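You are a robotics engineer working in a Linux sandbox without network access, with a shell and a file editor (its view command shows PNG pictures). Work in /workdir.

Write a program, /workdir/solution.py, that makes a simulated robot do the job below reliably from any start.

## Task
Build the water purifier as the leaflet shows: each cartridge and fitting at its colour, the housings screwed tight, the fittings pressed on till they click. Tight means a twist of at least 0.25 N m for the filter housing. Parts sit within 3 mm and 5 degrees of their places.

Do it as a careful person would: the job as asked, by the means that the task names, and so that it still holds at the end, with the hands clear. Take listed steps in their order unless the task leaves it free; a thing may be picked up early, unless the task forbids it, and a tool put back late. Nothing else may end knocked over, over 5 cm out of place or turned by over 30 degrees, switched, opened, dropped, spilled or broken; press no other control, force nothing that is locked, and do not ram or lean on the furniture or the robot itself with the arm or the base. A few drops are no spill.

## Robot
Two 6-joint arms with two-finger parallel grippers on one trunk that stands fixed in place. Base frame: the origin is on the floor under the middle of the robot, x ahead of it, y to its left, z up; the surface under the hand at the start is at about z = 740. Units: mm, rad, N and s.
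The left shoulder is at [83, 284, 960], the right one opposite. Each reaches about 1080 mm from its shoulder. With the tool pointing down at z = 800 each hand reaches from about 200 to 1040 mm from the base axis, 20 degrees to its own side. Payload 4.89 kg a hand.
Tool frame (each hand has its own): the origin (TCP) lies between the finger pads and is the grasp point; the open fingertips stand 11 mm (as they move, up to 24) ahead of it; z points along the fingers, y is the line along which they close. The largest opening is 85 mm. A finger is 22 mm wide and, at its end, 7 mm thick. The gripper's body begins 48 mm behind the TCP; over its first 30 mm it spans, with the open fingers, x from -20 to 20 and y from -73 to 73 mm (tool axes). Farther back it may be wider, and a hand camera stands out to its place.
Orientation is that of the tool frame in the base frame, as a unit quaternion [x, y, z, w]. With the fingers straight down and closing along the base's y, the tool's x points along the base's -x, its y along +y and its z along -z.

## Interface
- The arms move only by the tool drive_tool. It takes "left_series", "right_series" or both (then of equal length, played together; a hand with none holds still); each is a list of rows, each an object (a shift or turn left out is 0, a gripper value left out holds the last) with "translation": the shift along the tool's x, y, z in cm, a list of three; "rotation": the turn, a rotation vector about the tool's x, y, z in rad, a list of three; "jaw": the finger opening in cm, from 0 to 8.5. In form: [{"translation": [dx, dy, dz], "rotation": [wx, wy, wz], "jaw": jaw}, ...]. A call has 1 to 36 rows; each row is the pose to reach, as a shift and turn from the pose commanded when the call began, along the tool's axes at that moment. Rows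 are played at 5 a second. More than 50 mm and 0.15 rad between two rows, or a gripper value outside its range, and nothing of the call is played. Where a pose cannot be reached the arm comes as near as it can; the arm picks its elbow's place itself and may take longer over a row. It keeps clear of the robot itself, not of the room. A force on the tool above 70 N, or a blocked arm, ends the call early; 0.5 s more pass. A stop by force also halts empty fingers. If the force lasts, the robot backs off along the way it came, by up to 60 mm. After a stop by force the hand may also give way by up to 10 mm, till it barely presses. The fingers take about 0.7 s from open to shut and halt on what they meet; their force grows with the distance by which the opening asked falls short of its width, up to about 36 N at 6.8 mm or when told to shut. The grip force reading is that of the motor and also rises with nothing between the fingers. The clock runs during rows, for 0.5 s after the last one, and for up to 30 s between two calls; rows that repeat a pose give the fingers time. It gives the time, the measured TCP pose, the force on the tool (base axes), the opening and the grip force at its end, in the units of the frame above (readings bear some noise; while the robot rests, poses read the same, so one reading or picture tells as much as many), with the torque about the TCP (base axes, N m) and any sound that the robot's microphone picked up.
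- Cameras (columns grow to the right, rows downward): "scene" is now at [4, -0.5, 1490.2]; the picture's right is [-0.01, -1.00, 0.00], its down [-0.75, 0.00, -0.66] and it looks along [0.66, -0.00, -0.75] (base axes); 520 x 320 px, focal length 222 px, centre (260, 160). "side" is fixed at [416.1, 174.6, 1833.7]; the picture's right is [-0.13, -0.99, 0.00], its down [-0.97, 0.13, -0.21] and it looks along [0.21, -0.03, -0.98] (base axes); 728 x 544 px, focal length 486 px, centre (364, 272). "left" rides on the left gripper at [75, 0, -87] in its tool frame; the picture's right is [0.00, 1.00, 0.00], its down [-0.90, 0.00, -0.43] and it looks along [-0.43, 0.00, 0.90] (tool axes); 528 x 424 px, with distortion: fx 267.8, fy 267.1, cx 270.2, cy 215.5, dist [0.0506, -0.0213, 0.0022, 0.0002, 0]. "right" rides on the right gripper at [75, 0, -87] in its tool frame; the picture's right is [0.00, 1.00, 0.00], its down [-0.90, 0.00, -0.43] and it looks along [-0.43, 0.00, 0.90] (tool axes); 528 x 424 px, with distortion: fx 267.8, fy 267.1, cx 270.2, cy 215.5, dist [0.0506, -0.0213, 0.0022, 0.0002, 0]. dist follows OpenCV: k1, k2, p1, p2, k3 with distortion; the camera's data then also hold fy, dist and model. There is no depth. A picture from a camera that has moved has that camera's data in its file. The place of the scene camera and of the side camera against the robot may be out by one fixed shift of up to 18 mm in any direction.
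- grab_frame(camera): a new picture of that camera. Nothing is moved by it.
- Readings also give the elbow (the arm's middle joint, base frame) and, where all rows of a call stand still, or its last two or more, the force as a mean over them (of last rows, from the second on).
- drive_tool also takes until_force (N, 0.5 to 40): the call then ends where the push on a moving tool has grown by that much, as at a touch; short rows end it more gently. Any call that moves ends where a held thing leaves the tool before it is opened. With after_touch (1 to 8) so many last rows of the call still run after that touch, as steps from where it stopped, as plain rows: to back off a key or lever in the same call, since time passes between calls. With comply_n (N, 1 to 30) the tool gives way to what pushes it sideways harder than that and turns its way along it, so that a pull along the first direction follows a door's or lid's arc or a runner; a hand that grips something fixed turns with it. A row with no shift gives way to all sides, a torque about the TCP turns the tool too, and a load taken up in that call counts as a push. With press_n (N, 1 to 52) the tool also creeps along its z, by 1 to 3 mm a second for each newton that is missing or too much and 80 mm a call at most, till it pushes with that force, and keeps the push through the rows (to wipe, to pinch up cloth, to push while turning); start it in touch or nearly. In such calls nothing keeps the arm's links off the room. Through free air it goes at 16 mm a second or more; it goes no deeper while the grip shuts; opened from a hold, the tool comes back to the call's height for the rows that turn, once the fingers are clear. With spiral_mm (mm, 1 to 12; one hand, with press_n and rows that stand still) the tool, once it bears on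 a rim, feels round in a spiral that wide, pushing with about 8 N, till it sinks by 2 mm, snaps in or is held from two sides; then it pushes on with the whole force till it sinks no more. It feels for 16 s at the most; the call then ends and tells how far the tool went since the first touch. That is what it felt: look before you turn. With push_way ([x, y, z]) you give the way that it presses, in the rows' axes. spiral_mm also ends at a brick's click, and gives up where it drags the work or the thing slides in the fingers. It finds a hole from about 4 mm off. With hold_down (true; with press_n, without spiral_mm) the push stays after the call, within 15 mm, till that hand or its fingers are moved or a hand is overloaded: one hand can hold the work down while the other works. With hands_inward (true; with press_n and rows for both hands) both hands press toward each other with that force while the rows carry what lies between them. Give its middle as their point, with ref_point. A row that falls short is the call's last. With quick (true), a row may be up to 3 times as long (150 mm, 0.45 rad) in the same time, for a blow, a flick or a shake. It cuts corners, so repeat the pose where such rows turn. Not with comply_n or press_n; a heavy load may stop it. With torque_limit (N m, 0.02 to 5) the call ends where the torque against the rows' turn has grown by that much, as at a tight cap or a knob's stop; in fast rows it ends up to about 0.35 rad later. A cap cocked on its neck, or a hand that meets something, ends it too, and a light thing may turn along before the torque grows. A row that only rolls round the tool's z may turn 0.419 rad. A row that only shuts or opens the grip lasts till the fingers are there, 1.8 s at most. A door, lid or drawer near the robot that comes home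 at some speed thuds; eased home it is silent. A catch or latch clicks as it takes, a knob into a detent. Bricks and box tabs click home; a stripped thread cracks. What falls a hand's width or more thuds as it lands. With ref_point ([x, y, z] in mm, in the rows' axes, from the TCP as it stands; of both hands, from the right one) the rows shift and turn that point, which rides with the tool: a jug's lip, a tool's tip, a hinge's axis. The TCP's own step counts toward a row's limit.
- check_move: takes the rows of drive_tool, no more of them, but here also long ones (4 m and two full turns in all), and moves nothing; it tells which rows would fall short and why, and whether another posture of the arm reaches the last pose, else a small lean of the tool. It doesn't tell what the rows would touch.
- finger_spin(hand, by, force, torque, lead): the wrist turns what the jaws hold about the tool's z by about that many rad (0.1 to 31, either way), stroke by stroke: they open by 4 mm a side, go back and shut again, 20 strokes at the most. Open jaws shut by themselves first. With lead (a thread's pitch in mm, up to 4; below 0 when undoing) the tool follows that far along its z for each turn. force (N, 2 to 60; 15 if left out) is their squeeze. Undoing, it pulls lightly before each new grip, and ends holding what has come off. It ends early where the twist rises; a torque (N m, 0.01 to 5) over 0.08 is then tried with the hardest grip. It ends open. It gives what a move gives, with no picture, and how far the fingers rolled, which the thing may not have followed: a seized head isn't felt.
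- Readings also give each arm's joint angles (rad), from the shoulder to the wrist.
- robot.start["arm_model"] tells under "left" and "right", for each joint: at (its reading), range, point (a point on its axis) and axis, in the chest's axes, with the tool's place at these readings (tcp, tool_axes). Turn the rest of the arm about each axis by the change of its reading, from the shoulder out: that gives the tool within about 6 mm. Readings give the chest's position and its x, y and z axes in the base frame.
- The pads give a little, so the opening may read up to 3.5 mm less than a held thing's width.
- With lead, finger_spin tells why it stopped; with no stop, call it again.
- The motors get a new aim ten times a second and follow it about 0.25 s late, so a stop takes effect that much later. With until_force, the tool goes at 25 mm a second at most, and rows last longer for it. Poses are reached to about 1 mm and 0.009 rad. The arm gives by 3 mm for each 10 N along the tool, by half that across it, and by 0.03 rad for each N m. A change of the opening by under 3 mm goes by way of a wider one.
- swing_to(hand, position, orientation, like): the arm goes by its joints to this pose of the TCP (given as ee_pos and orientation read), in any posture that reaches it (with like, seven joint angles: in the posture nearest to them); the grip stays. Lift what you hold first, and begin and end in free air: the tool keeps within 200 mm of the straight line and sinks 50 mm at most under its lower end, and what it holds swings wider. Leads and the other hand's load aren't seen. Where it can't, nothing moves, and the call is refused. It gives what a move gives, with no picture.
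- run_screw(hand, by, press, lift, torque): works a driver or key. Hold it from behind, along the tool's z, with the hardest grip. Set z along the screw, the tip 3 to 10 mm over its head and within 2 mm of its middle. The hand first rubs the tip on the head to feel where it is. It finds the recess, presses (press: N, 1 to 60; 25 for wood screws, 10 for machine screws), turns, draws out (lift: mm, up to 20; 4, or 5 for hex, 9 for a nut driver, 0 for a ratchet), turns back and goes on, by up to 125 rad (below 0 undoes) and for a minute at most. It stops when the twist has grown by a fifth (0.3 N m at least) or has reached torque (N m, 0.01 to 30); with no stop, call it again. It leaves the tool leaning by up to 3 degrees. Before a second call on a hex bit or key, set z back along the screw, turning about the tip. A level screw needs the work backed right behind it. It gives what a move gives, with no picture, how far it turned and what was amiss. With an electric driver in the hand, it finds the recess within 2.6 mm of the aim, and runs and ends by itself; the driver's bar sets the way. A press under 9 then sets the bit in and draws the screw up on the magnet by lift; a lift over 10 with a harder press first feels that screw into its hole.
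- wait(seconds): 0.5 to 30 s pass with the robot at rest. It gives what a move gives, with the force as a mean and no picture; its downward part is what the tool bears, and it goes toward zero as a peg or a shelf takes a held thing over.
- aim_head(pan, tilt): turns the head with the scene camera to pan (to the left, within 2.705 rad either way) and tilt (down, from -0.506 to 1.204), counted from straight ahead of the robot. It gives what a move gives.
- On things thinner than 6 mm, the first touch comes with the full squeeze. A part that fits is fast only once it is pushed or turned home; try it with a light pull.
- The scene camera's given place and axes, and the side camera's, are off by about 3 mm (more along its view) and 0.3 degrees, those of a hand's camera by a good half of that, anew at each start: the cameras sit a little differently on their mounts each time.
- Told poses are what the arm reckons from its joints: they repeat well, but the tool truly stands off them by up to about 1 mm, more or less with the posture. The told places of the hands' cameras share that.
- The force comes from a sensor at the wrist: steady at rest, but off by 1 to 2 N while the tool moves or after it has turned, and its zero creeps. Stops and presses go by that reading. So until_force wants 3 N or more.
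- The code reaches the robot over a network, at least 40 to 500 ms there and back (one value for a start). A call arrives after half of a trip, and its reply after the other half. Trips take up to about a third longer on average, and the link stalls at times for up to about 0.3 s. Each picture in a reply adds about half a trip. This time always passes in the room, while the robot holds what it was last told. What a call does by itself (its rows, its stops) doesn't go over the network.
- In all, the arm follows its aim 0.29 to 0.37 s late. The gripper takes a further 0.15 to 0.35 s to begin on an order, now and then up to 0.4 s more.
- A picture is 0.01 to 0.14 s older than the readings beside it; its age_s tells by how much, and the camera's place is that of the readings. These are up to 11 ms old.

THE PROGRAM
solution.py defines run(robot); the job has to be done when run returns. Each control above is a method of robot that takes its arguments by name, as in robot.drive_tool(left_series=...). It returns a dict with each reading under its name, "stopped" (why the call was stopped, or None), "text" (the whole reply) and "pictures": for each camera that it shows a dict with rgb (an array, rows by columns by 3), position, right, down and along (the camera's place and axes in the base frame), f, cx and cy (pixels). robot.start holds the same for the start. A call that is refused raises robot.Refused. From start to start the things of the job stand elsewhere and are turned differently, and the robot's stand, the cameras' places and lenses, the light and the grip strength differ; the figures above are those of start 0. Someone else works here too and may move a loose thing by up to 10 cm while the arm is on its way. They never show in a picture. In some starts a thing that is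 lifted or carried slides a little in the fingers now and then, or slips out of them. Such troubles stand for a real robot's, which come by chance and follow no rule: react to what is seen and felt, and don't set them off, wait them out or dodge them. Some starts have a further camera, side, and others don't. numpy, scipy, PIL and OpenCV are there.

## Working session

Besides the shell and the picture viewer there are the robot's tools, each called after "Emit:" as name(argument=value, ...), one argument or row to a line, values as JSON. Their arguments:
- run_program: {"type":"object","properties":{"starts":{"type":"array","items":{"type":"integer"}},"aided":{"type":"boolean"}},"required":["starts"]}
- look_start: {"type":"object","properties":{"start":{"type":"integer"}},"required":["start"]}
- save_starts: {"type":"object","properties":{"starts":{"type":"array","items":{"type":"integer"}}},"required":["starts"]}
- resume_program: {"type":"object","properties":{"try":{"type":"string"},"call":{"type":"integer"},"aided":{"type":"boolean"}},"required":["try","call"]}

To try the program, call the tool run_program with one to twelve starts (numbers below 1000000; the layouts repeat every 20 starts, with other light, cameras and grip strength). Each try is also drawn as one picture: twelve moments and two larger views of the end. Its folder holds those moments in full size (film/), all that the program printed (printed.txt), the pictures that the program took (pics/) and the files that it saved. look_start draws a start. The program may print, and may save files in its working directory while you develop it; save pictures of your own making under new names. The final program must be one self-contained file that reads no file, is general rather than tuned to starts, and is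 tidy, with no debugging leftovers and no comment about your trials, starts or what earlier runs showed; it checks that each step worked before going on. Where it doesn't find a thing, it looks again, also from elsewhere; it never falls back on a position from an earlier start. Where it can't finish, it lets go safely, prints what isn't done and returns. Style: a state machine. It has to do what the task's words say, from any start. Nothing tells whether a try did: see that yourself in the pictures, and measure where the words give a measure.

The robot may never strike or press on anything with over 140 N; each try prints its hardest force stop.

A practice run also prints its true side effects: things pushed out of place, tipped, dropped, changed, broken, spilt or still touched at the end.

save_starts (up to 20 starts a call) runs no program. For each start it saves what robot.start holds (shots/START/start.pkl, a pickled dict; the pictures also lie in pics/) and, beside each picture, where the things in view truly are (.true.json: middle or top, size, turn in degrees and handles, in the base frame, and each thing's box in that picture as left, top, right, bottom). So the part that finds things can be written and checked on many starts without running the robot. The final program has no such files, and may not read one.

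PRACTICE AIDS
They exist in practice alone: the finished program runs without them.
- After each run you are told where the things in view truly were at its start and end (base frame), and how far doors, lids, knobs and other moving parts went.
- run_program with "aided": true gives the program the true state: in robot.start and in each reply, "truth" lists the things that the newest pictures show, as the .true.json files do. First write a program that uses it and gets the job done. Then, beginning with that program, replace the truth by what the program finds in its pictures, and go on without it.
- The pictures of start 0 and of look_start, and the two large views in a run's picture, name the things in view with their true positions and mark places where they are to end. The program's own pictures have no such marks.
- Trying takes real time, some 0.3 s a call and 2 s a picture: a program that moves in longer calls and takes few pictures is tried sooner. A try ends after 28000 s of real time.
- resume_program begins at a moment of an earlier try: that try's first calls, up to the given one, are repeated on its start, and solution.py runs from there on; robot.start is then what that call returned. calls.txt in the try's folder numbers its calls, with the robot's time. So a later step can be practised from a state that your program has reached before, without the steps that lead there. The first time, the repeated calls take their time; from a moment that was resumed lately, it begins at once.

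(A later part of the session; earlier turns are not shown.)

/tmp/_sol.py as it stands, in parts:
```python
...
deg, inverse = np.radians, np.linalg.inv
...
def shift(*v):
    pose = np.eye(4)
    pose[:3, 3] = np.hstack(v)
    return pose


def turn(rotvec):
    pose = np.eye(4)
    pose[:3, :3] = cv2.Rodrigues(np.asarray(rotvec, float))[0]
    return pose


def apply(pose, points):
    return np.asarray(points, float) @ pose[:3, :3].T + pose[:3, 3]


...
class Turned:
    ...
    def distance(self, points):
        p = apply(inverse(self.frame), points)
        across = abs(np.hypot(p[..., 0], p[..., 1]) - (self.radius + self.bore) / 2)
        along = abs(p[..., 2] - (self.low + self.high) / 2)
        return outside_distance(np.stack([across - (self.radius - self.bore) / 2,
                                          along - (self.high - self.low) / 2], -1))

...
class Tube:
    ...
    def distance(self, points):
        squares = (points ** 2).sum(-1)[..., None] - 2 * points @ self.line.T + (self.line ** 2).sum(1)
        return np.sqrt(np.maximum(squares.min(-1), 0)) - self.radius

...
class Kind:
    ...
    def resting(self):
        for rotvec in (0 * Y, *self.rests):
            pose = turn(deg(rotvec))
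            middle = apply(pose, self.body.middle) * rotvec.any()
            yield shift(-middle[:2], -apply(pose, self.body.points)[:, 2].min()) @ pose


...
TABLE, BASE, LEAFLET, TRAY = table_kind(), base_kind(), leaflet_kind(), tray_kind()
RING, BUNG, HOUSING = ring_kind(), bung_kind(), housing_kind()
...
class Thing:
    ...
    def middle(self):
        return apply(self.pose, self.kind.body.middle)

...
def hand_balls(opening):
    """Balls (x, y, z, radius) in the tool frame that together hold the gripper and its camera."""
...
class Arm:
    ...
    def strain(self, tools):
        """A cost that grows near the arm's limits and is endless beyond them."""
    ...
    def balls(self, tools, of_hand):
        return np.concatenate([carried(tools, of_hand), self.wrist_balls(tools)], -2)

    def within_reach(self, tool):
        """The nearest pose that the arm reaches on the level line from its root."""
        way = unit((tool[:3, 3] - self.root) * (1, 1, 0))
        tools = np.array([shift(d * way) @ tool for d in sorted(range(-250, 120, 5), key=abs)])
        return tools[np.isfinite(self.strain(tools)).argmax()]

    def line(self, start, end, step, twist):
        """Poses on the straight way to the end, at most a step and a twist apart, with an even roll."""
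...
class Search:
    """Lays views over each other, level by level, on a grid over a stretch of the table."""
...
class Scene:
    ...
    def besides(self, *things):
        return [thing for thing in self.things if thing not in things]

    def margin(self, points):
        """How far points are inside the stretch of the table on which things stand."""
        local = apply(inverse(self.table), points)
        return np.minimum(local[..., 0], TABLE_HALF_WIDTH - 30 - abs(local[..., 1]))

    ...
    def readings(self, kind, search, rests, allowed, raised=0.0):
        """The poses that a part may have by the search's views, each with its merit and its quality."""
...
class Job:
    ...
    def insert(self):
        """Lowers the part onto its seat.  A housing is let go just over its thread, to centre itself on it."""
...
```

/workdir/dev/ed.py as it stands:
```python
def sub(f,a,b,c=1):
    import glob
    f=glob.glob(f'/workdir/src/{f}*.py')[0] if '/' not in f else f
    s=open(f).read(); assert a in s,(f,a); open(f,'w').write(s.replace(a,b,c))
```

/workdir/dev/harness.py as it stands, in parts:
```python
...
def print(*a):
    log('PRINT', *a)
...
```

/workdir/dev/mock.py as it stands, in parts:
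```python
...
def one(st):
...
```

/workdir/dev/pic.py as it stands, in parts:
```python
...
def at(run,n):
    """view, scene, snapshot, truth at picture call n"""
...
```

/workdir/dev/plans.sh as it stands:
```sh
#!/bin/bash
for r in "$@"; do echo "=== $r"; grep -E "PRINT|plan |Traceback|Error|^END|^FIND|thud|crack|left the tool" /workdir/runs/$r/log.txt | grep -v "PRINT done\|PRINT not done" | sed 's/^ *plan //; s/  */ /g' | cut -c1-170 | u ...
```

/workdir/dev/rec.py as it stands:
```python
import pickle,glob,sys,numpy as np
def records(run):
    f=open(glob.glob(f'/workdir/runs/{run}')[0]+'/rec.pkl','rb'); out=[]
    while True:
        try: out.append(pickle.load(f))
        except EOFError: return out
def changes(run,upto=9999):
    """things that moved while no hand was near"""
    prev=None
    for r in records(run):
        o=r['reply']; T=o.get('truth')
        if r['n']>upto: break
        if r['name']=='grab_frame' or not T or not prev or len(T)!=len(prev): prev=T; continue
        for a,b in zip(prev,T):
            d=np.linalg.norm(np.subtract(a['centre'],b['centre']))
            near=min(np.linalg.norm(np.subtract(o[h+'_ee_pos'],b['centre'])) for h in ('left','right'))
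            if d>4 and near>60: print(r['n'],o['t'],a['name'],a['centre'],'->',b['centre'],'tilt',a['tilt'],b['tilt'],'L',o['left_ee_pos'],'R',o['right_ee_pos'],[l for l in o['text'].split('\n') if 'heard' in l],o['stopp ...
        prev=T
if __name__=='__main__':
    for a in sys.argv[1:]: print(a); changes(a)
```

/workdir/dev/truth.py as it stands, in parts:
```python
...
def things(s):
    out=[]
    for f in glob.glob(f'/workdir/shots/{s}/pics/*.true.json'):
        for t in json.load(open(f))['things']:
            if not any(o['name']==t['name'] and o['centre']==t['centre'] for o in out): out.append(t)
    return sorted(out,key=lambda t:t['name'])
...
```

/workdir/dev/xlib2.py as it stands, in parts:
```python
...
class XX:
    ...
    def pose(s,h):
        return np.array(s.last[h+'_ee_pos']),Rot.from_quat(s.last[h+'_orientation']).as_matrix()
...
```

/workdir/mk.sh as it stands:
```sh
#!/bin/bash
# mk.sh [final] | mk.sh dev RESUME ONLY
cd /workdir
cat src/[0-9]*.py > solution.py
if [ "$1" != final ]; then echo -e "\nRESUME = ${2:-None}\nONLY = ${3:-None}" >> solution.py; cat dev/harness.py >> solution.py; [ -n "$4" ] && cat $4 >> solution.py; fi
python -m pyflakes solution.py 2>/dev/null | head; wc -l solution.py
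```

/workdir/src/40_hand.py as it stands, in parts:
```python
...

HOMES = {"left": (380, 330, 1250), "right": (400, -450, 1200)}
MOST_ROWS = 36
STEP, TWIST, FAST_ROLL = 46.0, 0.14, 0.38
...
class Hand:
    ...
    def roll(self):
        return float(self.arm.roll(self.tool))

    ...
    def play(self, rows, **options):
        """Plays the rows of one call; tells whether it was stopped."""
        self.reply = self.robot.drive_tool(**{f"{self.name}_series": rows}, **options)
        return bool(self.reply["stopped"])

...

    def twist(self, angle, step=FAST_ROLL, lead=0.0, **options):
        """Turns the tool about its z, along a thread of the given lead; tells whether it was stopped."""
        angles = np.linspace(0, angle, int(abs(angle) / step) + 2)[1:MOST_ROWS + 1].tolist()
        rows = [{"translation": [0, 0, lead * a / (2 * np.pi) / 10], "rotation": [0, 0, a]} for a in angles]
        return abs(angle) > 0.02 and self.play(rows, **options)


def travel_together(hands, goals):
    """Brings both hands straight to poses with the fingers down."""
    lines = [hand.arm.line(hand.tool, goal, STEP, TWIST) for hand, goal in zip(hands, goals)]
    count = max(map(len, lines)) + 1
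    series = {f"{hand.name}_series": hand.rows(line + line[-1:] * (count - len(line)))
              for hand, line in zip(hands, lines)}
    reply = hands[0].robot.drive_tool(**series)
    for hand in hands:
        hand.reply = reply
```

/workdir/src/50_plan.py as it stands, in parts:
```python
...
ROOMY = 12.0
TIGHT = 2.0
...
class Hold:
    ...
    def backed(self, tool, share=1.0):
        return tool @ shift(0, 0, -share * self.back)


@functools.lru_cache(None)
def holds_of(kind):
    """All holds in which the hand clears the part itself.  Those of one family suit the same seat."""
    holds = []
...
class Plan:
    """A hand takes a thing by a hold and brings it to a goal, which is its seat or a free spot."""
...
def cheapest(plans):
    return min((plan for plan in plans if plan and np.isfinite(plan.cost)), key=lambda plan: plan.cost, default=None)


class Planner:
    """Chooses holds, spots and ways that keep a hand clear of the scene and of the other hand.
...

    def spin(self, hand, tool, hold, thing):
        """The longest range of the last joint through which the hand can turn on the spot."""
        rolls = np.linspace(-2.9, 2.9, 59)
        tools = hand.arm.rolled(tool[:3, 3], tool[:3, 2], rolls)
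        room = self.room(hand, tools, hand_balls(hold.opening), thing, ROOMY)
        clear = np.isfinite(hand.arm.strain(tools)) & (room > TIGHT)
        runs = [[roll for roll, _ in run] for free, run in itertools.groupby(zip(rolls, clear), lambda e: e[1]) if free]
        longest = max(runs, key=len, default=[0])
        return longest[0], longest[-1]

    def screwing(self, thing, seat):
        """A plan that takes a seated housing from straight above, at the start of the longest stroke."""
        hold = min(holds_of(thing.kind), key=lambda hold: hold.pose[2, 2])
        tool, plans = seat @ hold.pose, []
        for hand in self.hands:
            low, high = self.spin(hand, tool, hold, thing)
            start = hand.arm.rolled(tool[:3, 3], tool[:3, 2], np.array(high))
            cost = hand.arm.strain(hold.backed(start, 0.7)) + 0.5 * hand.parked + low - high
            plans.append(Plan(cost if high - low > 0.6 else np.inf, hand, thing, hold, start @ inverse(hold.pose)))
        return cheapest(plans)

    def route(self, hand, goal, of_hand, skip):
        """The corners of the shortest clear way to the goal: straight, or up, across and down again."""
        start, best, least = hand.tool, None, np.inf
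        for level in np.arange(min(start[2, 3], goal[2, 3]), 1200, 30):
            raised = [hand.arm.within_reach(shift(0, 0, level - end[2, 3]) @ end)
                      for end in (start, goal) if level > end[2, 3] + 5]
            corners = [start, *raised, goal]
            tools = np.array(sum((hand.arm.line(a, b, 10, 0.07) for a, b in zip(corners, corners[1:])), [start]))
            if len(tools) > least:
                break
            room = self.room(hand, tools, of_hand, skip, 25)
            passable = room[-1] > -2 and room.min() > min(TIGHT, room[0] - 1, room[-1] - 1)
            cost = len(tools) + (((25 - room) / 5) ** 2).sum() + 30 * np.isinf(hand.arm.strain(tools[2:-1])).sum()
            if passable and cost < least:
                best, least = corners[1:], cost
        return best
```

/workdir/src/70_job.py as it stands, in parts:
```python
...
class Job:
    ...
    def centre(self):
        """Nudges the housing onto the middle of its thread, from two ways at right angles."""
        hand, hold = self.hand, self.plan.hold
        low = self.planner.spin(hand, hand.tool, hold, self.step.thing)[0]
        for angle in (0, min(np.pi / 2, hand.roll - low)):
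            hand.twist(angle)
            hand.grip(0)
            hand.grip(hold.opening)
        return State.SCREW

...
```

```bash
cd /workdir/dev && python - <<'E'
from ed import sub
sub('50','''        return tool @ shift(0, 0, -share * self.back)
''','''        return tool @ shift(0, 0, -share * self.back)

    def turning(self, angle, lead=0.0):
        """The tool's move, in its own frame, that screws the part down by an angle."""
        return inverse(self.pose) @ shift(0, 0, -lead * angle / (2 * np.pi)) @ turn(-angle * Z) @ self.pose
''')
s=open('/workdir/src/50_plan.py').read()
a=s.index('    def spin('); b=s.index('    def route(')
s=s[:a]+'''    def spin(self, hand, tool, hold, thing):
        """The longest range of the last joint through which the hand can turn round the thing."""
        rolls = np.linspace(-2.9, 2.9, 59)
        tools = np.array([tool @ hold.turning(angle) for angle in hand.arm.roll(tool) - rolls])
        room = self.room(hand, tools, hand_balls(hold.opening), thing, ROOMY)
        clear = np.isfinite(hand.arm.strain(tools) + hand.arm.strain(hold.backed(tools))) & (room > TIGHT)
        runs = [[roll for roll, _ in run] for free, run in itertools.groupby(zip(rolls, clear), lambda e: e[1]) if free]
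        longest = max(runs, key=len, default=[0])
        return longest[0], longest[-1]

    def screwing(self, thing, seat):
        """A plan that takes a seated housing at the start of the longest stroke; a far one with a leaning hand."""
        steep = {hold.family: hold for hold in holds_of(thing.kind) if hold.pose[2, 2] < -0.9}
        plans = []
        for hand, hold in itertools.product(self.hands, steep.values()):
            low, high = self.spin(hand, seat @ hold.pose, hold, thing)
            start = seat @ hold.pose @ hold.turning(hand.arm.roll(seat @ hold.pose) - high)
            cost = hand.arm.strain(hold.backed(start)) + 0.5 * hand.parked + 100 * hold.pose[2, 2] + low - high
            plans.append(Plan(cost if high - low > 0.6 else np.inf, hand, thing, hold, start @ inverse(hold.pose)))
        return cheapest(plans)

'''+s[b:]
open('/workdir/src/50_plan.py','w').write(s)
s=open('/workdir/src/40_hand.py').read()
a=s.index('    def twist('); b=s.index('\n\ndef travel_together(')
s=s[:a]+'''    def twist(self, hold, angle, step=FAST_ROLL, lead=0.0, **options):
        """Turns the tool round the axis of a part, along a thread of the given lead; tells whether it was stopped."""
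        axis = -hold.pose[2, :3]
        step = min(step, FAST_ROLL if axis[2] > 0.999 else TWIST)
        rows = [{"translation": (hold.turning(a, lead)[:3, 3] / 10).tolist(), "rotation": (a * axis).tolist()}
                for a in np.linspace(0, angle, int(abs(angle) / step) + 2)[1:MOST_ROWS + 1]]
        return abs(angle) > 0.02 and self.play(rows, **options)
'''+s[b:]
open('/workdir/src/40_hand.py','w').write(s)
sub('70','hand.twist(','hand.twist(hold, ',-1)
E
cat > /tmp/d1.py <<'E'
import sys; sys.path.insert(0,'/workdir/dev')
from mock import *
import mock,lib
_r=Planner.route
def route(self,hand,goal,of_hand,skip):
    o=_r(self,hand,goal,of_hand,skip)
    if o is None:
        for nm,T in (('start',hand.tool),('goal',goal)):
            b=hand.arm.balls(T,of_hand)
            print(nm,T[:3,3],T[:3,0],self.room(hand,T[None],of_hand,skip,25),[(t.kind.name,round(d,1)) for t in self.scene.besides(skip) if (d:=(t.distance(b[:,:3],200)-b[:,3]).min())<20])
    return o
Planner.route=route
one(33); one(39)
E
python /tmp/d1.py
```

```text
start [ 366.13 -311.04  815.93] [ 0.  1. -0.] [25.] []
goal [ 524.63 -135.96  947.13] [ 0.18  0.98 -0.  ] [25.] []
start [ 366.13 -311.04  815.93] [ 0.  1. -0.] [25.] []
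goal [ 524.63 -135.96  947.13] [ 0.18  0.98 -0.  ] [25.] []
33 cpu11 t812 n268 riR3 riR4 riR4 caR0 caR0 caR0 buR4 buL4 buL5 hoR0 sR105 hoR0 sR105 hoR0 sR105 knL1 !!carry: no clear way !!carry: no clear way knR3(10,10) gaR0 spR1 elR3(10,10) 
39 cpu14 t910 n295 riL4 riR4 riL8>[688.  16.] riR4 caR2(10,10) caR1 caR0 buR7(10,10) buR4 buL11(10,10)>[ 604. -152.] buR4 hoL2(10,10) sL100 hoL4(20,20) sR104 hoR4(20,20) sR105 knR0 gaR0 spR0 elR2(10,10) 
```

```bash
cd /workdir/dev && python - <<'E'
from ed import sub
sub('40','"right": (400, -450, 1200)','"right": (380, -500, 1250)')
sub('50','100 * hold.pose[2, 2] + low - high','100 * (1 + hold.pose[2, 2]) + low - high')
s=open('/workdir/src/50_plan.py').read()
a=s.index('    def route(')
s=s[:a]+'''    def route(self, hand, goal, of_hand, skip, slope=0.0):
        """The corners of the shortest clear way to the goal: straight, or up, across and down again.
        Where it cannot rise or sink on the spot, it does so over a share of the way, the slope."""
        start, best, least = hand.tool, None, np.inf
        inward = slope * (goal - start)[:2, 3]
        for level in np.arange(min(start[2, 3], goal[2, 3]), 1280, 30):
            raised = [hand.arm.within_reach(shift(way * inward, level - end[2, 3]) @ end)
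                      for end, way in ((start, 1), (goal, -1)) if level > end[2, 3] + 5]
            corners = [start, *raised, goal]
            tools = np.array(sum((hand.arm.line(a, b, 10, 0.07) for a, b in zip(corners, corners[1:])), [start]))
            if len(tools) > least:
                break
            room = self.room(hand, tools, of_hand, skip, 25)
            passable = room[-1] > -2 and room.min() > min(TIGHT, room[0] - 1, room[-1] - 1)
            cost = len(tools) + (((25 - room) / 5) ** 2).sum() + 30 * np.isinf(hand.arm.strain(tools[2:-1])).sum()
            if passable and cost < least:
                best, least = corners[1:], cost
        return best if best or slope > 0.3 else self.route(hand, goal, of_hand, skip, slope + 0.2)
'''
open('/workdir/src/50_plan.py','w').write(s)
E
OMP_NUM_THREADS=1 timeout 500 python mock.py 33 39 34 27| cut -c1-700; cd ..; ./mk.sh dev
```

```text
33 cpu13 t778 n257 riR3 riR4 riR4 caR0 caR0 caR0 buR4 buL4 buL5 hoR0 sR5 hoR0 sR5 hoR0 sR5 knL1 gaR1 spR1 elR3(10,10) 
39 cpu18 t907 n295 riL4 riR4 riL8>[688.  16.] riR4 caR2(10,10) caR1 caR0 buR7(10,10) buR4 buL11(10,10)>[ 604. -152.] buR4 hoL2(10,10) sL0 hoL4(20,20) sR4 hoR4(20,20) sR5 knR0 gaR0 spR0 elR2(10,10) 
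34 cpu17 t809 n270 riR4 riR3 riL4 caR0 caR0 caR0 buR7 buL8 buR16(45,45)>[412. 124.] buR4 hoL0 sL5 hoL0 sL5 hoL0 sL5 knL0 gaL0 spL0 elL2(10,10) 
27 cpu15 t825 n272 riR3 riR4 riR4 caR0 caR0 caR0 buL4 buL6 buR16(45,45)>[ 460. -164.] buR4 hoR0 sR5 hoL0 sL5 hoL0 sL5 knR2(10,10) gaR1 spR1 elR4 
2044 solution.py
```

Emit:
run_program(
  starts=[22,39,27,34],
  aided=true,
)

```text
start 22: the program ran to its end; ended at 765 s after 342 calls; force stops 0; side effects: none; picture: runs/017_start22/film.png
truly, at the start (base frame, mm): purifier base middle [763.0, -160.0, 768.0], turned -90.0 degrees; sealing ring middle [633.0, 230.0, 754.0], turned -90.0 degrees; sediment cartridge middle [818.0, -533.0, 789.0], turned 89.0 degrees; top bung middle [587.0, 316.0, 750.0], turned 65.0 degrees; sealing ring middle [633.0, 140.0, 754.0], turned -90.0 degrees; carbon cartridge middle [766.0, -372.0, 789.0], turned -164.0 degrees; top bung middle [899.0, -22.0, 750.0], turned 171.0 degrees; sealing ring middle [633.0, 50.0, 754.0], turned -90.0 degrees; membrane cartridge middle [1008.0, -433.0, 785.0], turned 122.0 degrees; top bung middle [666.0, -217.0, 750.0], turned 124.0 degrees; filter housing middle [775.0, 312.0, 797.0], turned 27.0 degrees; filter housing middle [809.0, 151.0, 801.0], turned 15.0 degrees; filter housing middle [795.0, 41.0, 801.0], turned -53.0 degrees; inlet elbow middle [645.0, -421.0, 760.0], turned 149.0 degrees; pressure gauge middle [582.0, -136.0, 754.0], turned -59.0 degrees; tap knob middle [562.0, -360.0, 753.0], turned 51.0 degrees
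truly, at the end (base frame, mm): purifier base middle [763.0, -160.0, 768.0], turned -90.0 degrees; sealing ring middle [793.0, -244.0, 773.0], turned -120.0 degrees; sediment cartridge middle [794.0, -76.0, 829.0], turned 119.0 degrees; top bung middle [794.0, -160.0, 874.0], turned 35.0 degrees; sealing ring middle [793.0, -160.0, 773.0], turned -120.0 degrees; carbon cartridge middle [793.0, -160.0, 829.0], turned -149.0 degrees; top bung middle [793.0, -243.0, 874.0], turned 156.0 degrees; sealing ring middle [793.0, -77.0, 773.0], turned -105.0 degrees; membrane cartridge middle [793.0, -243.0, 829.0], turned 136.0 degrees; top bung middle [794.0, -75.0, 874.0], turned 139.0 degrees; filter housing middle [793.0, -244.0, 832.0], turned -24.0 degrees; filter housing middle [793.0, -160.0, 832.0], turned -7.0 degrees; filter housing middle [793.0, -76.0, 832.0], turned -78.0 degrees; inlet elbow middle [723.0, -55.0, 789.0], turned -92.0 degrees; pressure gauge middle [723.0, -126.0, 787.0], turned -89.0 degrees; tap knob middle [723.0, -194.0, 786.0], turned -54.0 degrees
END t=764.8 left=[]

start 39: the program ran to its end; ended at 838 s after 416 calls; force stops 0; side effects: none; picture: runs/017_start39/film.png
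truly, at the start (base frame, mm): purifier base middle [837.0, -67.0, 768.0], turned -88.0 degrees; sealing ring middle [633.0, 330.0, 754.0], turned -90.0 degrees; sediment cartridge middle [941.0, -537.0, 785.0], turned -120.0 degrees; top bung middle [585.0, 17.0, 750.0], turned -72.0 degrees; sealing ring middle [633.0, 240.0, 754.0], turned -90.0 degrees; carbon cartridge middle [845.0, -302.0, 789.0], turned -4.0 degrees; top bung middle [959.0, 200.0, 750.0], turned -9.0 degrees; sealing ring middle [633.0, 150.0, 754.0], turned -90.0 degrees; membrane cartridge middle [810.0, -363.0, 789.0], turned 93.0 degrees; top bung middle [617.0, -90.0, 750.0], turned -44.0 degrees; filter housing middle [945.0, 282.0, 797.0], turned 58.0 degrees; filter housing middle [749.0, 186.0, 801.0], turned -156.0 degrees; filter housing middle [833.0, 150.0, 801.0], turned -90.0 degrees; inlet elbow middle [719.0, -565.0, 756.0], turned 152.0 degrees; pressure gauge middle [845.0, -446.0, 758.0], turned -22.0 degrees; tap knob middle [777.0, -582.0, 753.0], turned 166.0 degrees
truly, at the end (base frame, mm): purifier base middle [835.0, -68.0, 768.0], turned -90.0 degrees; sealing ring middle [865.0, -152.0, 773.0], turned -143.0 degrees; sediment cartridge middle [864.0, 16.0, 829.0], turned -78.0 degrees; top bung middle [864.0, 16.0, 874.0], turned -119.0 degrees; sealing ring middle [864.0, 16.0, 773.0], turned -104.0 degrees; carbon cartridge middle [865.0, -68.0, 829.0], turned 12.0 degrees; top bung middle [865.0, -151.0, 874.0], turned -48.0 degrees; sealing ring middle [865.0, -68.0, 773.0], turned -105.0 degrees; membrane cartridge middle [865.0, -152.0, 829.0], turned 106.0 degrees; top bung middle [865.0, -68.0, 874.0], turned -51.0 degrees; filter housing middle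 [865.0, -68.0, 832.0], turned 49.0 degrees; filter housing middle [864.0, 16.0, 832.0], turned 179.0 degrees; filter housing middle [865.0, -152.0, 832.0], turned -109.0 degrees; inlet elbow middle [794.0, 36.0, 789.0], turned -91.0 degrees; pressure gauge middle [794.0, -34.0, 787.0], turned -89.0 degrees; tap knob middle [795.0, -102.0, 786.0], turned -163.0 degrees
END t=838.2 left=[]

start 27: the program ran to its end; ended at 865 s after 361 calls; force stops 0; side effects: none; picture: runs/017_start27/film.png
truly, at the start (base frame, mm): purifier base middle [588.0, -110.0, 768.0], turned 116.0 degrees; sealing ring middle [483.0, 280.0, 754.0], turned -90.0 degrees; sediment cartridge middle [650.0, -465.0, 789.0], turned -178.0 degrees; top bung middle [506.0, 375.0, 750.0], turned 60.0 degrees; sealing ring middle [483.0, 190.0, 754.0], turned -90.0 degrees; carbon cartridge middle [677.0, -368.0, 789.0], turned 92.0 degrees; top bung middle [399.0, 188.0, 752.0], turned -86.0 degrees; sealing ring middle [483.0, 100.0, 754.0], turned -90.0 degrees; membrane cartridge middle [709.0, -439.0, 789.0], turned -65.0 degrees; top bung middle [548.0, 65.0, 754.0], turned 38.0 degrees; filter housing middle [664.0, 230.0, 801.0], turned 88.0 degrees; filter housing middle [855.0, 137.0, 797.0], turned -33.0 degrees; filter housing middle [675.0, 86.0, 801.0], turned -176.0 degrees; inlet elbow middle [528.0, -583.0, 756.0], turned -137.0 degrees; pressure gauge middle [435.0, -433.0, 758.0], turned -114.0 degrees; tap knob middle [672.0, -606.0, 753.0], turned -101.0 degrees
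truly, at the end (base frame, mm): purifier base middle [588.0, -112.0, 768.0], turned 116.0 degrees; sealing ring middle [524.0, -50.0, 773.0], turned -110.0 degrees; sediment cartridge middle [598.0, -201.0, 829.0], turned -152.0 degrees; top bung middle [598.0, -201.0, 874.0], turned 11.0 degrees; sealing ring middle [598.0, -200.0, 773.0], turned -122.0 degrees; carbon cartridge middle [561.0, -125.0, 829.0], turned 119.0 degrees; top bung middle [406.0, 126.0, 752.0], turned -83.0 degrees; sealing ring middle [561.0, -125.0, 773.0], turned -108.0 degrees; membrane cartridge middle [524.0, -49.0, 829.0], turned -24.0 degrees; top bung middle [561.0, -125.0, 874.0], turned 19.0 degrees; filter housing middle [664.0, 230.0, 801.0], turned 88.0 degrees; filter housing middle [855.0, 137.0, 797.0], turned -33.0 degrees; filter housing middle [675.0, 86.0, 801.0], turned -176.0 degrees; inlet elbow middle [528.0, -583.0, 756.0], turned -137.0 degrees; pressure gauge middle [435.0, -433.0, 758.0], turned -114.0 degrees; tap knob middle [672.0, -606.0, 753.0], turned -101.0 degrees
END t=864.5 left=['top bung', 'filter housing', 'filter housing', 'filter housing', 'tap knob', 'pressure gauge', 'spout', 'inlet elbow']

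start 34: the program ran to its end; ended at 434 s after 192 calls; force stops 0; side effects: none; picture: runs/017_start34/film.png
truly, at the start (base frame, mm): purifier base middle [549.0, 45.0, 768.0], turned -96.0 degrees; sealing ring middle [433.0, 430.0, 754.0], turned -90.0 degrees; sediment cartridge middle [769.0, -410.0, 785.0], turned 176.0 degrees; top bung middle [710.0, 364.0, 750.0], turned -92.0 degrees; sealing ring middle [433.0, 340.0, 754.0], turned -90.0 degrees; carbon cartridge middle [632.0, -261.0, 789.0], turned 39.0 degrees; top bung middle [348.0, 461.0, 752.0], turned -95.0 degrees; sealing ring middle [433.0, 250.0, 754.0], turned -90.0 degrees; membrane cartridge middle [597.0, -362.0, 789.0], turned -128.0 degrees; top bung middle [364.0, 287.0, 751.0], turned -47.0 degrees; filter housing middle [585.0, 449.0, 801.0], turned 142.0 degrees; filter housing middle [633.0, 340.0, 801.0], turned -90.0 degrees; filter housing middle [633.0, 250.0, 801.0], turned -90.0 degrees; inlet elbow middle [368.0, -231.0, 756.0], turned 171.0 degrees; pressure gauge middle [413.0, -7.0, 754.0], turned 20.0 degrees; tap knob middle [399.0, -66.0, 753.0], turned 117.0 degrees
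truly, at the end (base frame, mm): purifier base middle [549.0, 45.0, 768.0], turned -96.0 degrees; sealing ring middle [571.0, -42.0, 773.0], turned -140.0 degrees; sediment cartridge middle [589.0, 126.0, 829.0], turned -145.0 degrees; top bung middle [579.0, 43.0, 874.0], turned -143.0 degrees; sealing ring middle [579.0, 42.0, 773.0], turned -110.0 degrees; carbon cartridge middle [579.0, 43.0, 829.0], turned 63.0 degrees; top bung middle [348.0, 461.0, 752.0], turned -95.0 degrees; sealing ring middle [588.0, 126.0, 773.0], turned -110.0 degrees; membrane cartridge middle [571.0, -41.0, 829.0], turned -89.0 degrees; top bung middle [588.0, 126.0, 874.0], turned -67.0 degrees; filter housing middle [585.0, 449.0, 801.0], turned 142.0 degrees; filter housing middle [633.0, 340.0, 801.0], turned -90.0 degrees; filter housing middle [633.0, 250.0, 801.0], turned -90.0 degrees; inlet elbow middle [368.0, -231.0, 756.0], turned 171.0 degrees; pressure gauge middle [413.0, -7.0, 754.0], turned 20.0 degrees; tap knob middle [399.0, -66.0, 753.0], turned 117.0 degrees
END t=434.3 left=['top bung', 'filter housing', 'filter housing', 'filter housing', 'tap knob', 'pressure gauge', 'spout', 'inlet elbow']
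```

```bash
cd /workdir; dev/plans.sh 017_start{22,39,27,34}
```

```text
=== 017_start22
right sealing ring at [632. 49.6 754.5] cost 3.5 w59 lean 0/0 mount [792.3 -76.1 772. ] cpu 0.7
right sealing ring at [631.4 140. 754.5] cost 3.5 w59 lean 0/0 mount [ 792.9 -160.6 772. ] cpu 0.3
right sealing ring at [631.6 230.6 754.5] cost 3.6 w59 lean 0/0 mount [ 792.5 -244.3 772. ] cpu 0.3
right sediment cartridge at [ 817.4 -533.5 789.3] cost 0.0 w39 lean 0/0 mount [792.8 -75. 784. ] cpu 0.3
right carbon cartridge at [ 765.2 -372.6 789.3] cost 0.0 w39 lean 0/0 mount [ 793. -160.1 784. ] cpu 0.2
right membrane cartridge at [1007.4 -433.8 785.3] cost 2.8 w39 lean 10/10 mount [ 793.1 -244.4 784. ] cpu 0.2
right top bung at [ 665.3 -217.6 750.2] cost 3.7 w23.5 lean 0/0 mount [793.6 -75.3 864. ] cpu 1.8
right top bung at [586.2 316.1 750.2] cost 4.3 w23.5 lean 0/0 mount [ 793. -160.2 864. ] cpu 0.6
right top bung at [897.7 -23.2 750.2] cost 7.9 w23.5 lean 10/10 mount [ 792.7 -243.2 864. ] cpu 0.3
right filter housing at [794. 39.9 801.6] cost 0.3 w58 lean 0/0 mount [792.9 -74.6 783.3] cpu 0.4
right filter housing at [808.2 149.8 801.6] cost 2.6 w58 lean 10/10 mount [ 793.4 -159.8 783.3] cpu 0.1
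left filter housing at [774.2 312.2 797.6] cost 5.9 w58 lean 30/30 mount [ 793.1 -243.8 783.3] cpu 0.1
right tap knob at [ 561.6 -360.8 753.8] cost 2.7 w27.5 lean 0/0 mount [ 722.8 -193.6 772. ] cpu 0.4
right pressure gauge at [ 581.4 -135.9 754.9] cost 0.3 w34 lean 0/0 mount [ 722. -125.8 772. ] cpu 0.5
right spout at [ 722.8 -490.7 809.5] cost 0.1 w7.9 lean 0/0 mount [ 722.5 -258.1 772. ] cpu 0.1
right inlet elbow at [ 644.4 -421.1 760.4] cost 2.1 w32.4 lean 0/0 mount [722.2 -61.3 772. ] cpu 0.1
END t=764.8 real=1424 left=[]
=== 017_start39
left sealing ring at [632.4 240.2 754.5] cost 4.1 w59 lean 0/0 mount [863.9 18.8 772. ] cpu 0.4
right sealing ring at [632.4 150.3 754.5] cost 4.1 w59 lean 0/0 mount [867.1 -66.6 772. ] cpu 0.2
left sealing ring at [632.3 330.2 754.5] cost 8.0 w59 lean 0/0 DETOUR [688. 16. 740.] cpu 1.2
right sealing ring at [688.5 16.1 742.6] cost 3.8 w59 lean 0/0 mount [ 869.5 -150. 772. ] cpu 0.2
right sediment cartridge at [ 939.7 -536.5 785.3] cost 2.0 w39 lean 10/10 mount [864.3 19.4 784. ] cpu 0.2
right carbon cartridge at [ 843.8 -301.6 789.3] cost 0.6 w39 lean 0/0 mount [866.9 -66.1 784. ] cpu 0.2
right membrane cartridge at [ 809. -362.7 789.3] cost 0.2 w39 lean 0/0 mount [ 869.1 -150.2 784. ] cpu 0.3
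right top bung at [584.1 17.5 750.2] cost 7.1 w23.5 lean 10/10 mount [864.9 18.9 864. ] cpu 1.9
right top bung at [616.3 -90.2 750.2] cost 4.3 w23.5 lean 0/0 mount [866.8 -66.5 864. ] cpu 0.7
left top bung at [958. 200.6 750.2] cost 10.7 w23.5 lean 10/10 DETOUR [ 604. -152. 740.] cpu 2.9
right top bung at [ 605. -152. 750.2] cost 4.1 w23.5 lean 0/0 mount [ 869.6 -150.1 864. ] cpu 0.6
FIND [top bung] call 175
right top bung at [ 687.5 -101. 750.2] cost 3.8 w23.5 lean 0/0 mount [ 868.9 -150.2 864. ] cpu 0.5
left filter housing at [748.3 186.3 801.6] cost 2.5 w58 lean 10/10 mount [864.1 19.2 783.3] cpu 0.3
left filter housing at [944.3 282.7 797.6] cost 3.9 w58 lean 20/20 mount [866.8 -65.7 783.3] cpu 0.1
right filter housing at [832.3 150.2 801.6] cost 3.8 w58 lean 20/20 mount [ 869.1 -150.4 783.3] cpu 0.1
right tap knob at [ 776.8 -582.2 753.8] cost 0.5 w27.5 lean 0/0 mount [ 796.8 -102.5 772. ] cpu 0.4
right pressure gauge at [ 844.1 -445.4 758.9] cost 0.6 w34 lean 0/0 mount [795.5 -33.3 772. ] cpu 0.4
right spout at [ 722.9 -390. 809.5] cost 0.1 w7.9 lean 0/0 mount [ 797.9 -166.3 772. ] cpu 0.1
PRINT press: the spout did not click
right inlet elbow at [ 718.3 -565.4 756.4] cost 2.1 w32.4 lean 10/10 mount [793.1 31.1 772. ] cpu 0.1
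END t=838.2 real=1638 left=[]
=== 017_start27
right sealing ring at [482.7 189. 754.5] cost 3.5 w59 lean 0/0 mount [ 598.5 -200.8 772. ] cpu 0.6
right sealing ring at [482.7 99. 754.5] cost 3.5 w59 lean 0/0 mount [ 561.2 -123.2 772. ] cpu 0.4
right sealing ring at [482.7 279.2 754.5] cost 3.5 w59 lean 0/0 mount [523.9 -49.3 772. ] cpu 0.3
right sediment cartridge at [ 650. -466.9 789.3] cost 0.0 w39 lean 0/0 mount [ 599.1 -201. 784. ] cpu 0.3
right carbon cartridge at [ 677.1 -369.3 789.3] cost 0.0 w39 lean 0/0 mount [ 561.7 -125.2 784. ] cpu 0.3
right membrane cartridge at [ 709.2 -440.3 789.3] cost 0.0 w39 lean 0/0 mount [524.3 -49.3 784. ] cpu 0.3
left top bung at [506.4 374. 750.2] cost 3.9 w23.5 lean 0/0 mount [ 597.6 -200.8 864. ] cpu 1.4
left top bung at [548.2 63.1 754.2] cost 5.4 w23.5 lean 0/0 mount [ 560.2 -125.5 864. ] cpu 0.7
right top bung at [398.6 186.3 751.8] cost 15.6 w23.5 lean 45/45 DETOUR [ 472. -200. 740.] cpu 4.5
FIND [top bung] call 145
END t=864.5 real=1375 left=['top bung', 'filter housing', 'filter housing', 'filter housing', 'tap knob', 'pressure gauge', 'spout', 'inlet elbow']
=== 017_start34
right sealing ring at [433.3 251.3 754.5] cost 3.5 w59 lean 0/0 mount [589.2 127. 772. ] cpu 0.6
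right sealing ring at [433. 341.1 754.5] cost 3.5 w59 lean 0/0 mount [579.5 42. 772. ] cpu 0.3
left sealing ring at [432.8 431.2 754.5] cost 4.0 w59 lean 0/0 mount [570.9 -41.4 772. ] cpu 0.3
right sediment cartridge at [ 770.5 -409.6 785.3] cost 0.3 w39 lean 0/0 mount [588.1 127.1 784. ] cpu 0.2
right carbon cartridge at [ 633. -260.8 789.3] cost 0.0 w39 lean 0/0 mount [579.5 42.2 784. ] cpu 0.3
right membrane cartridge at [ 598.2 -361.6 789.3] cost 0.0 w39 lean 0/0 mount [571. -41.5 784. ] cpu 0.3
right top bung at [364.2 287.7 750.2] cost 6.1 w23.5 lean 0/0 mount [588.1 127.9 864. ] cpu 1.5
left top bung at [709.7 365. 750.2] cost 6.7 w23.5 lean 0/0 mount [579. 42.8 864. ] cpu 0.5
right top bung at [347.8 461.3 751.8] cost 16.5 w23.5 lean 45/45 DETOUR [412. 124. 740.] cpu 3.6
PRINT aim: the arm fell short of its aim
FIND [top bung] call 149
right top bung at [348.1 460.3 751.8] cost 18.6 w23.5 lean 45/45 DETOUR [412. 124. 740.] cpu 4.2
PRINT aim: the arm fell short of its aim
FIND [top bung] call 157
right top bung at [347.7 461. 751.8] cost 23.5 w23.5 lean 30/60 DETOUR [412. 124. 740.] cpu 4.2
PRINT aim: the arm fell short of its aim
FIND [top bung] call 168
PRINT find: the arm fell short of its aim
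FIND [top bung] call 170
PRINT find: the arm fell short of its aim
FIND [top bung] call 172
PRINT find: the arm fell short of its aim
FIND [top bung] call 174
PRINT find: the arm fell short of its aim
FIND [top bung] call 176
PRINT find: the arm fell short of its aim
FIND [top bung] call 178
PRINT find: the arm fell short of its aim
FIND [top bung] call 180
PRINT find: the arm fell short of its aim
FIND [top bung] call 182
PRINT find: the arm fell short of its aim
FIND [top bung] call 184
PRINT find: the arm fell short of its aim
FIND [top bung] call 186
PRINT find: the arm fell short of its aim
FIND [top bung] call 188
PRINT find: the arm fell short of its aim
PRINT finish: the arm fell short of its aim
END t=434.3 real=678 left=['top bung', 'filter housing', 'filter housing', 'filter housing', 'tap knob', 'pressure gauge', 'spout', 'inlet elbow']
```

View /workdir/runs/017_start22/film.png

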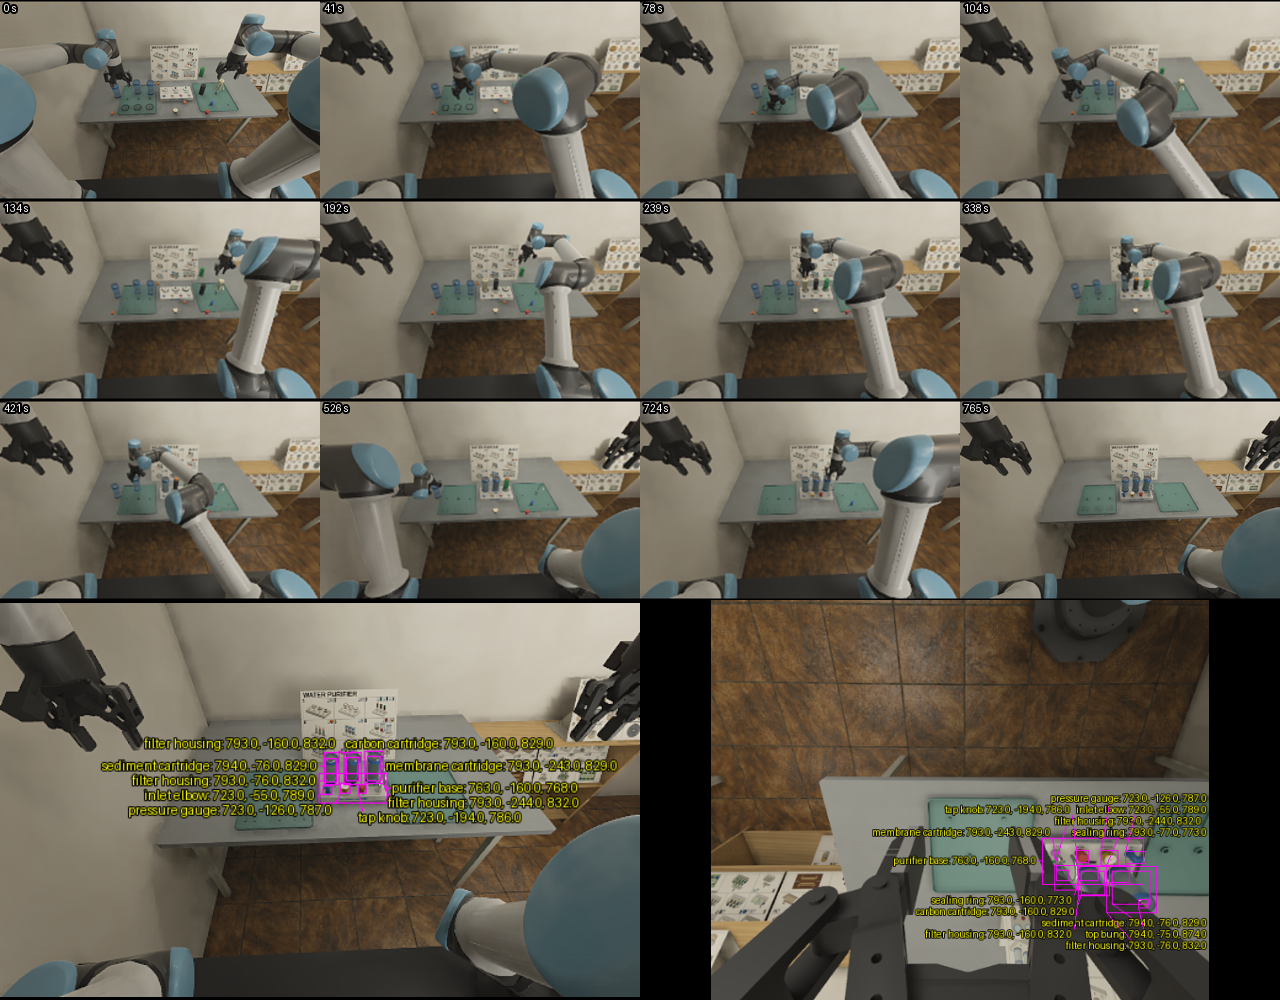

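```bash
cd /workdir; grep -n "DETOUR" -A48 runs/017_start27/log.txt | cut -c1-170 | head -70; echo; grep -n "DETOUR" -A12 runs/017_start34/log.txt | cut -c1-330 | head -70
```

```text
423:    plan right top bung at [398.6 186.3 751.8] cost 15.6 w23.5 lean 45/45 DETOUR [ 472. -200.  740.] cpu 4.5
424-AIM [top bung] call 139
425-  140 t322 l 14  p[ 379.1  328.5 1250.2] r-0.14 F[-0.5 -0.6  0.5] Tz-0.04 w35.6 g0  
426-  141 t324 r 1 jaw36  p[ 383.4 -499.6 1252.1] r-0.66 F[-1.6  0.7  4.2] Tz0.02 w36.0 g0  
427-  142 t329 r 19  p[348.4 227.1 921. ] r0.93 F[-1.3  0.   2.2] Tz-0.06 w36.0 g0  
428-  143 pic right
429-      fit top bung v1 w3 d[1.7 0.8 0. ] r[-0.  -0.  -1.9] q0.89
430-      fit top bung v1 w3 d[ 0. -0.  0.] r[-0.   0.  -0.2] q0.89
431-      fit top bung v1 w3 d[ 0. -0.  0.] r[ 0.  -0.  -0.2] q0.89
432-  144 t331 r 4  p[354.8 184.5 792. ] r0.92 F[-1.4 -0.4  2.6] Tz-0.03 w36.0 g0  
433-  145 pic right
434-      fit top bung v2 w3 d[ 0. -0.  0.] r[ 0.  -0.  -0.3] q0.48
435-      fit top bung v2 w3 d[-0.  0.  0.] r[-0.  -0.   0.1] q0.48
436-      fit top bung v2 w5 d[-0.1  0.   0.1] r[-0.1  1.6 -0. ] q0.48
437-      fit top bung v1 w3 d[0. 0. 0.] r[ 0. -0. -0.] q0.00
438-    => ERR[-5.7 61.1 -0.2] tilt 90/90 | base 
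439-FIND [top bung] call 145
440-  146 t337 r 19  p[ 383.8 -499.2 1249.8] r-0.66 F[-2.   1.1  4.1] Tz0.01 w36.0 g0  
441-  147 t339 l 7  p[ 445.9  257.5 1020.2] r0.07 F[-0.7 -0.4  1.1] Tz-0.03 w35.6 g0  
442-  148 pic left
443-  149 t342 l 5  p[ 400.   117.4 1020.6] r0.43 F[0.4 0.  1. ] Tz-0.04 w35.6 g0  
444-  150 pic left
445-      fit ? v2 w3 d[-0.1 -1.1  0. ] r[0.  0.  0.3] q0.86
446-      fit ? v2 w3 d[ 0. -0.  0.] r[ 0.  0. -0.] q0.86
447-      fit top bung v2 w3 d[0. 0. 0.] r[ 0.  0. -0.] q0.00
448-      fit top bung v2 w3 d[10.1  2.2  0. ] r[ 0.   0.  -0.9] q0.10
449-      fit top bung v2 w5 d[11.1 -2.3 -5.5] r[ 0.3 -4.3 -3.2] q0.20
450-      fit top bung v1 w3 d[-0.6 -0.2  0. ] r[ 0.  -0.  -0.1] q0.09
451-    => ERR[-5.7 61.1 -0.2] tilt 90/90 | base 
452-CHOOSE [top bung] call 150
453-SEARCH [top bung] call 150
454-  151 t349 l 8  p[ 381.1  329.5 1249.4] r-0.14 F[-0.2 -0.6  0.5] Tz-0.05 w35.6 g0  
455-  152 t352 r 11  p[ 695.2 -191.  1113. ] r0.15 F[-1.7  0.8  3.6] Tz0.03 w36.0 g0  
456-  153 pic left
457-  154 pic right
458-  155 t356 r 8  p[ 424.9 -180.3 1115.4] r0.27 F[-1.7  1.1  4.3] Tz-0.01 w36.0 g0  
459-  156 pic left
460-  157 pic right
461-  158 t360 r 8  p[ 425.5 -480.2 1116. ] r-0.54 F[-1.7  1.4  3.8] Tz0.02 w36.0 g0  
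462-  159 pic left
463-  160 pic right
464-  161 t363 r 8  p[ 715.2 -480.2 1117.2] r-0.29 F[-2.4  0.6  4.3] Tz0.03 w36.0 g0  
465-  162 pic left
466-  163 pic right
467-      fit pressure gauge v1 w2 d[-0.1  0.4  0. ] r[0. 0. 0.] q0.88
468-CHOOSE [top bung] call 163
469-SEARCH [top bung] call 163
470-  164 t380 r 9  p[ 380.3 -501.5 1249.2] r-0.67 F[-1.8  0.9  3.9] Tz-0.01 w36.0 g0  
471-  165 t383 l 8  p[ 379.   329.8 1249.6] r-0.14 F[-0.3 -0.6  0.6] Tz-0.04 w35.6 g0  

433:    plan right top bung at [347.8 461.3 751.8] cost 16.5 w23.5 lean 45/45 DETOUR [412. 124. 740.] cpu 3.6
434-AIM [top bung] call 145
435-  146 t336 l 18  p[ 380.   329.1 1249.9] r-0.13 F[ 0.1  5.6 -4.7] Tz-0.03 w35.7 g0  
436-  147 t343 r 31  p[304.  339.7 949.1] r-1.66 F[-0.3  0.6 -1.2] Tz0.02 w35.3 g0  
437-  148 t344 r 4  p[304.4 343.7 947.7] r-1.67 F[-0.4  0.7 -0.4] Tz-0.01 w35.3 g0  
438-  149 t345 r 3  p[304.5 343.6 947.8] r-1.67 F[-0.5  0.4 -0.3] Tz0.0 w35.3 g0  
439-PRINT aim: the arm fell short of its aim
440-RECOVER [top bung] call 149
441-    => ERR[-0.2  0.3 -0.2] tilt 90/90 | base 
442-FIND [top bung] call 149
443-  150 t353 r 32  p[ 377.1 -499.6 1250.5] r-0.67 F[0.7 1.2 0.4] Tz-0.07 w35.3 g0  
444-  151 t355 l 7  p[ 394.   380.2 1020.3] r-0.30 F[-0.3  5.8 -4.2] Tz-0.01 w35.7 g0  
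445-  152 pic left
--
456:    plan right top bung at [348.1 460.3 751.8] cost 18.6 w23.5 lean 45/45 DETOUR [412. 124. 740.] cpu 4.2
457-AIM [top bung] call 154
458-  155 t366 l 7  p[ 380.7  329.2 1249.4] r-0.13 F[-0.6  5.4 -5.1] Tz-0.04 w35.7 g0  
459-  156 t372 r 24  p[306.4 380.5 946.3] r1.22 F[0.1 1.5 1.4] Tz-0.23 w35.3 g0  
460-  157 t373 r 4  p[306.9 380.7 946.6] r1.22 F[-0.3  1.2  0.9] Tz-0.19 w35.3 g0  
461-PRINT aim: the arm fell short of its aim
462-RECOVER [top bung] call 157
463-    => ERR[ 0.1 -0.7 -0.2] tilt 90/90 | base 
464-FIND [top bung] call 157
465-  158 t379 r 22  p[ 379.6 -500.9 1249.2] r-0.67 F[-0.1  0.9  0.5] Tz-0.07 w35.3 g0  
466-  159 t381 l 7  p[ 392.1  380.4 1020.8] r-0.29 F[ 0.1  6.  -3.8] Tz-0.02 w35.7 g0  
467-  160 pic left
468-  161 t383 l 2  p[ 380.9  380.  1019.6] r-0.30 F[ 0.2  5.6 -4.4] Tz-0.02 w35.7 g0  
--
478:    plan right top bung at [347.7 461.  751.8] cost 23.5 w23.5 lean 30/60 DETOUR [412. 124. 740.] cpu 4.2
479-AIM [top bung] call 162
480-  163 t392 l 7  p[ 378.9  331.1 1250.5] r-0.15 F[-0.2  5.6 -4.4] Tz-0.04 w35.7 g0  
481-  164 t398 r 24  p[301.5 459.9 917.2] r1.36 F[-0.5  1.1  0.9] Tz-0.15 w35.3 g0  
482-  165 t400 r 2  p[304.9 461.7 920. ] r1.35 F[-0.7  1.1  0.7] Tz-0.16 w35.3 g0  
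483-  166 pic right
484-      fit top bung v1 w3 d[ 0.9 -0.6  0. ] r[ 0.  -0.   0.6] q0.89
485-      fit top bung v1 w3 d[0. 0. 0.] r[-0.  -0.   0.2] q0.89
486-      fit top bung v1 w3 d[0. 0. 0.] r[-0.   0.   0.1] q0.89
487-  167 t402 r 4  p[311.3 462.9 844.9] r1.34 F[-0.5  1.   0.8] Tz-0.16 w35.3 g0  
488-  168 t403 r 2  p[311.  462.8 845.2] r1.33 F[-0.1  1.3  1.2] Tz-0.18 w35.3 g0  
489-PRINT aim: the arm fell short of its aim
490-RECOVER [top bung] call 168
```

```bash
cd /workdir/dev; python pic.py 017_start27 143 145 148 150; python - <<'E'
from rec import *
R=records('017_start34')
for r in R:
    if r['n'] in (147,156,164,167,170): print(r['n'],[l for l in r['reply']['text'].split('\n') if 'short' in l or 'joint ang' in l or 'right_elbow' in l], r['reply'].keys() if r['n']==147 else '')
E
cat > /tmp/d2.py <<'E'
import sys; sys.path.insert(0,'/workdir/dev')
from pic import *
v1,S,sn,T=at('017_start27',148); v2=at('017_start27',150)[0]
t=S.things[sn['target']]; S.things.remove(t)
print([(x.kind.name,x.middle) for x in S.things if x.kind in (TRAY,BUNG)])
se=Search([v1,v2],t.middle[:2]-220,t.middle[:2]+220,3,[x for x in S.things if x.kind is not TRAY])
for m,q,p in S.readings(BUNG,se,list(BUNG.resting()),S.margin(se.points)>0): print(round(m,2),round(q,2),apply(p,BUNG.body.middle),p[:3,2])
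E
python /tmp/d2.py
```

```text
147 ['left_joint angles: [-0.134, -0.387, 0.0, 1.597, 1.206, 1.574, -0.133]', 'right_joint angles: [1.29, 0.798, 0.0, 1.145, 2.103, 2.278, -1.663]', 'right_elbow: [138.0, -126.0, 1257.2]'] dict_keys(['stopped', 'text', 't', 'left_ee_pos', 'left_orientation', 'left_ft_force', 'left_wrist_torque', 'left_width', 'left_finger_force', 'left_joint angles', 'left_elbow', 'right_ee_pos', 'right_orientation', 'right_ft_force', 'right_wrist_torque', 'right_width', 'right_finger_force', 'right_joint angles', 'right_elbow', "right joints allow a turn about the tool's z of", 'chest position', 'chest axes', 'head pan, tilt', 'truth'])
156 ['left_joint angles: [-0.136, -0.389, 0.0, 1.599, 1.21, 1.574, -0.134]', 'right_joint angles: [1.3, 0.913, 0.0, 0.93, 1.974, 2.281, 1.22]', 'right_elbow: [142.7, -94.0, 1220.2]', 'right hand out of reach, approached as far as the arm can: row 21 (row 21: the arm would meet the other arm; short by 6.0 mm and 0.017 rad)'] 
164 ['left_joint angles: [-0.15, -0.394, 0.0, 1.599, 1.203, 1.566, -0.157]', 'right_joint angles: [1.286, 1.223, 0.0, 0.318, 1.642, 2.086, 1.358]', 'right_elbow: [165.0, -34.0, 1105.0]'] 
167 ['left_joint angles: [-0.15, -0.394, 0.0, 1.599, 1.204, 1.566, -0.155]', 'right_joint angles: [1.276, 1.257, 0.0, 0.438, 1.815, 2.079, 1.337]', 'right_elbow: [171.0, -31.1, 1090.8]', 'right hand out of reach, approached as far as the arm can: row 2 (row 2: the arm would meet the other arm; short by 4.0 mm and 0.0 rad)'] 
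170 ['left_joint angles: [-0.15, -0.394, 0.0, 1.599, 1.203, 1.566, -0.157]', 'right_joint angles: [1.272, 1.204, 0.0, 0.532, 1.857, 2.08, 1.321]', 'right_elbow: [170.0, -39.0, 1112.0]', 'right hand out of reach, approached as far as the arm can: row 1 (row 1: the arm would meet the other arm; short by 45.0 mm and 0.07 rad)'] 
[('tray', array([ 581.27, -409.82,  747.  ])), ('tray', array([580.9 , 189.68, 747.  ])), ('top bung', array([ 597.2 , -202.25,  874.2 ])), ('top bung', array([ 560.25, -125.78,  874.2 ]))]
1.03 0.59 [406.56 125.34 750.2 ] [0. 0. 1.]
1.13 0.78 [405.29 124.62 751.75] [0.99 0.14 0.  ]
0.94 0.59 [408.6  123.05 751.75] [-0.45  0.89  0.  ]
0.62 0.27 [405.77 124.96 751.75] [-1.   -0.08  0.  ]
0.95 0.6 [408.19 127.03 751.75] [-0.21 -0.98  0.  ]
0.85 0.47 [409.06 124.89 750.2 ] [-0. -0. -1.]
```

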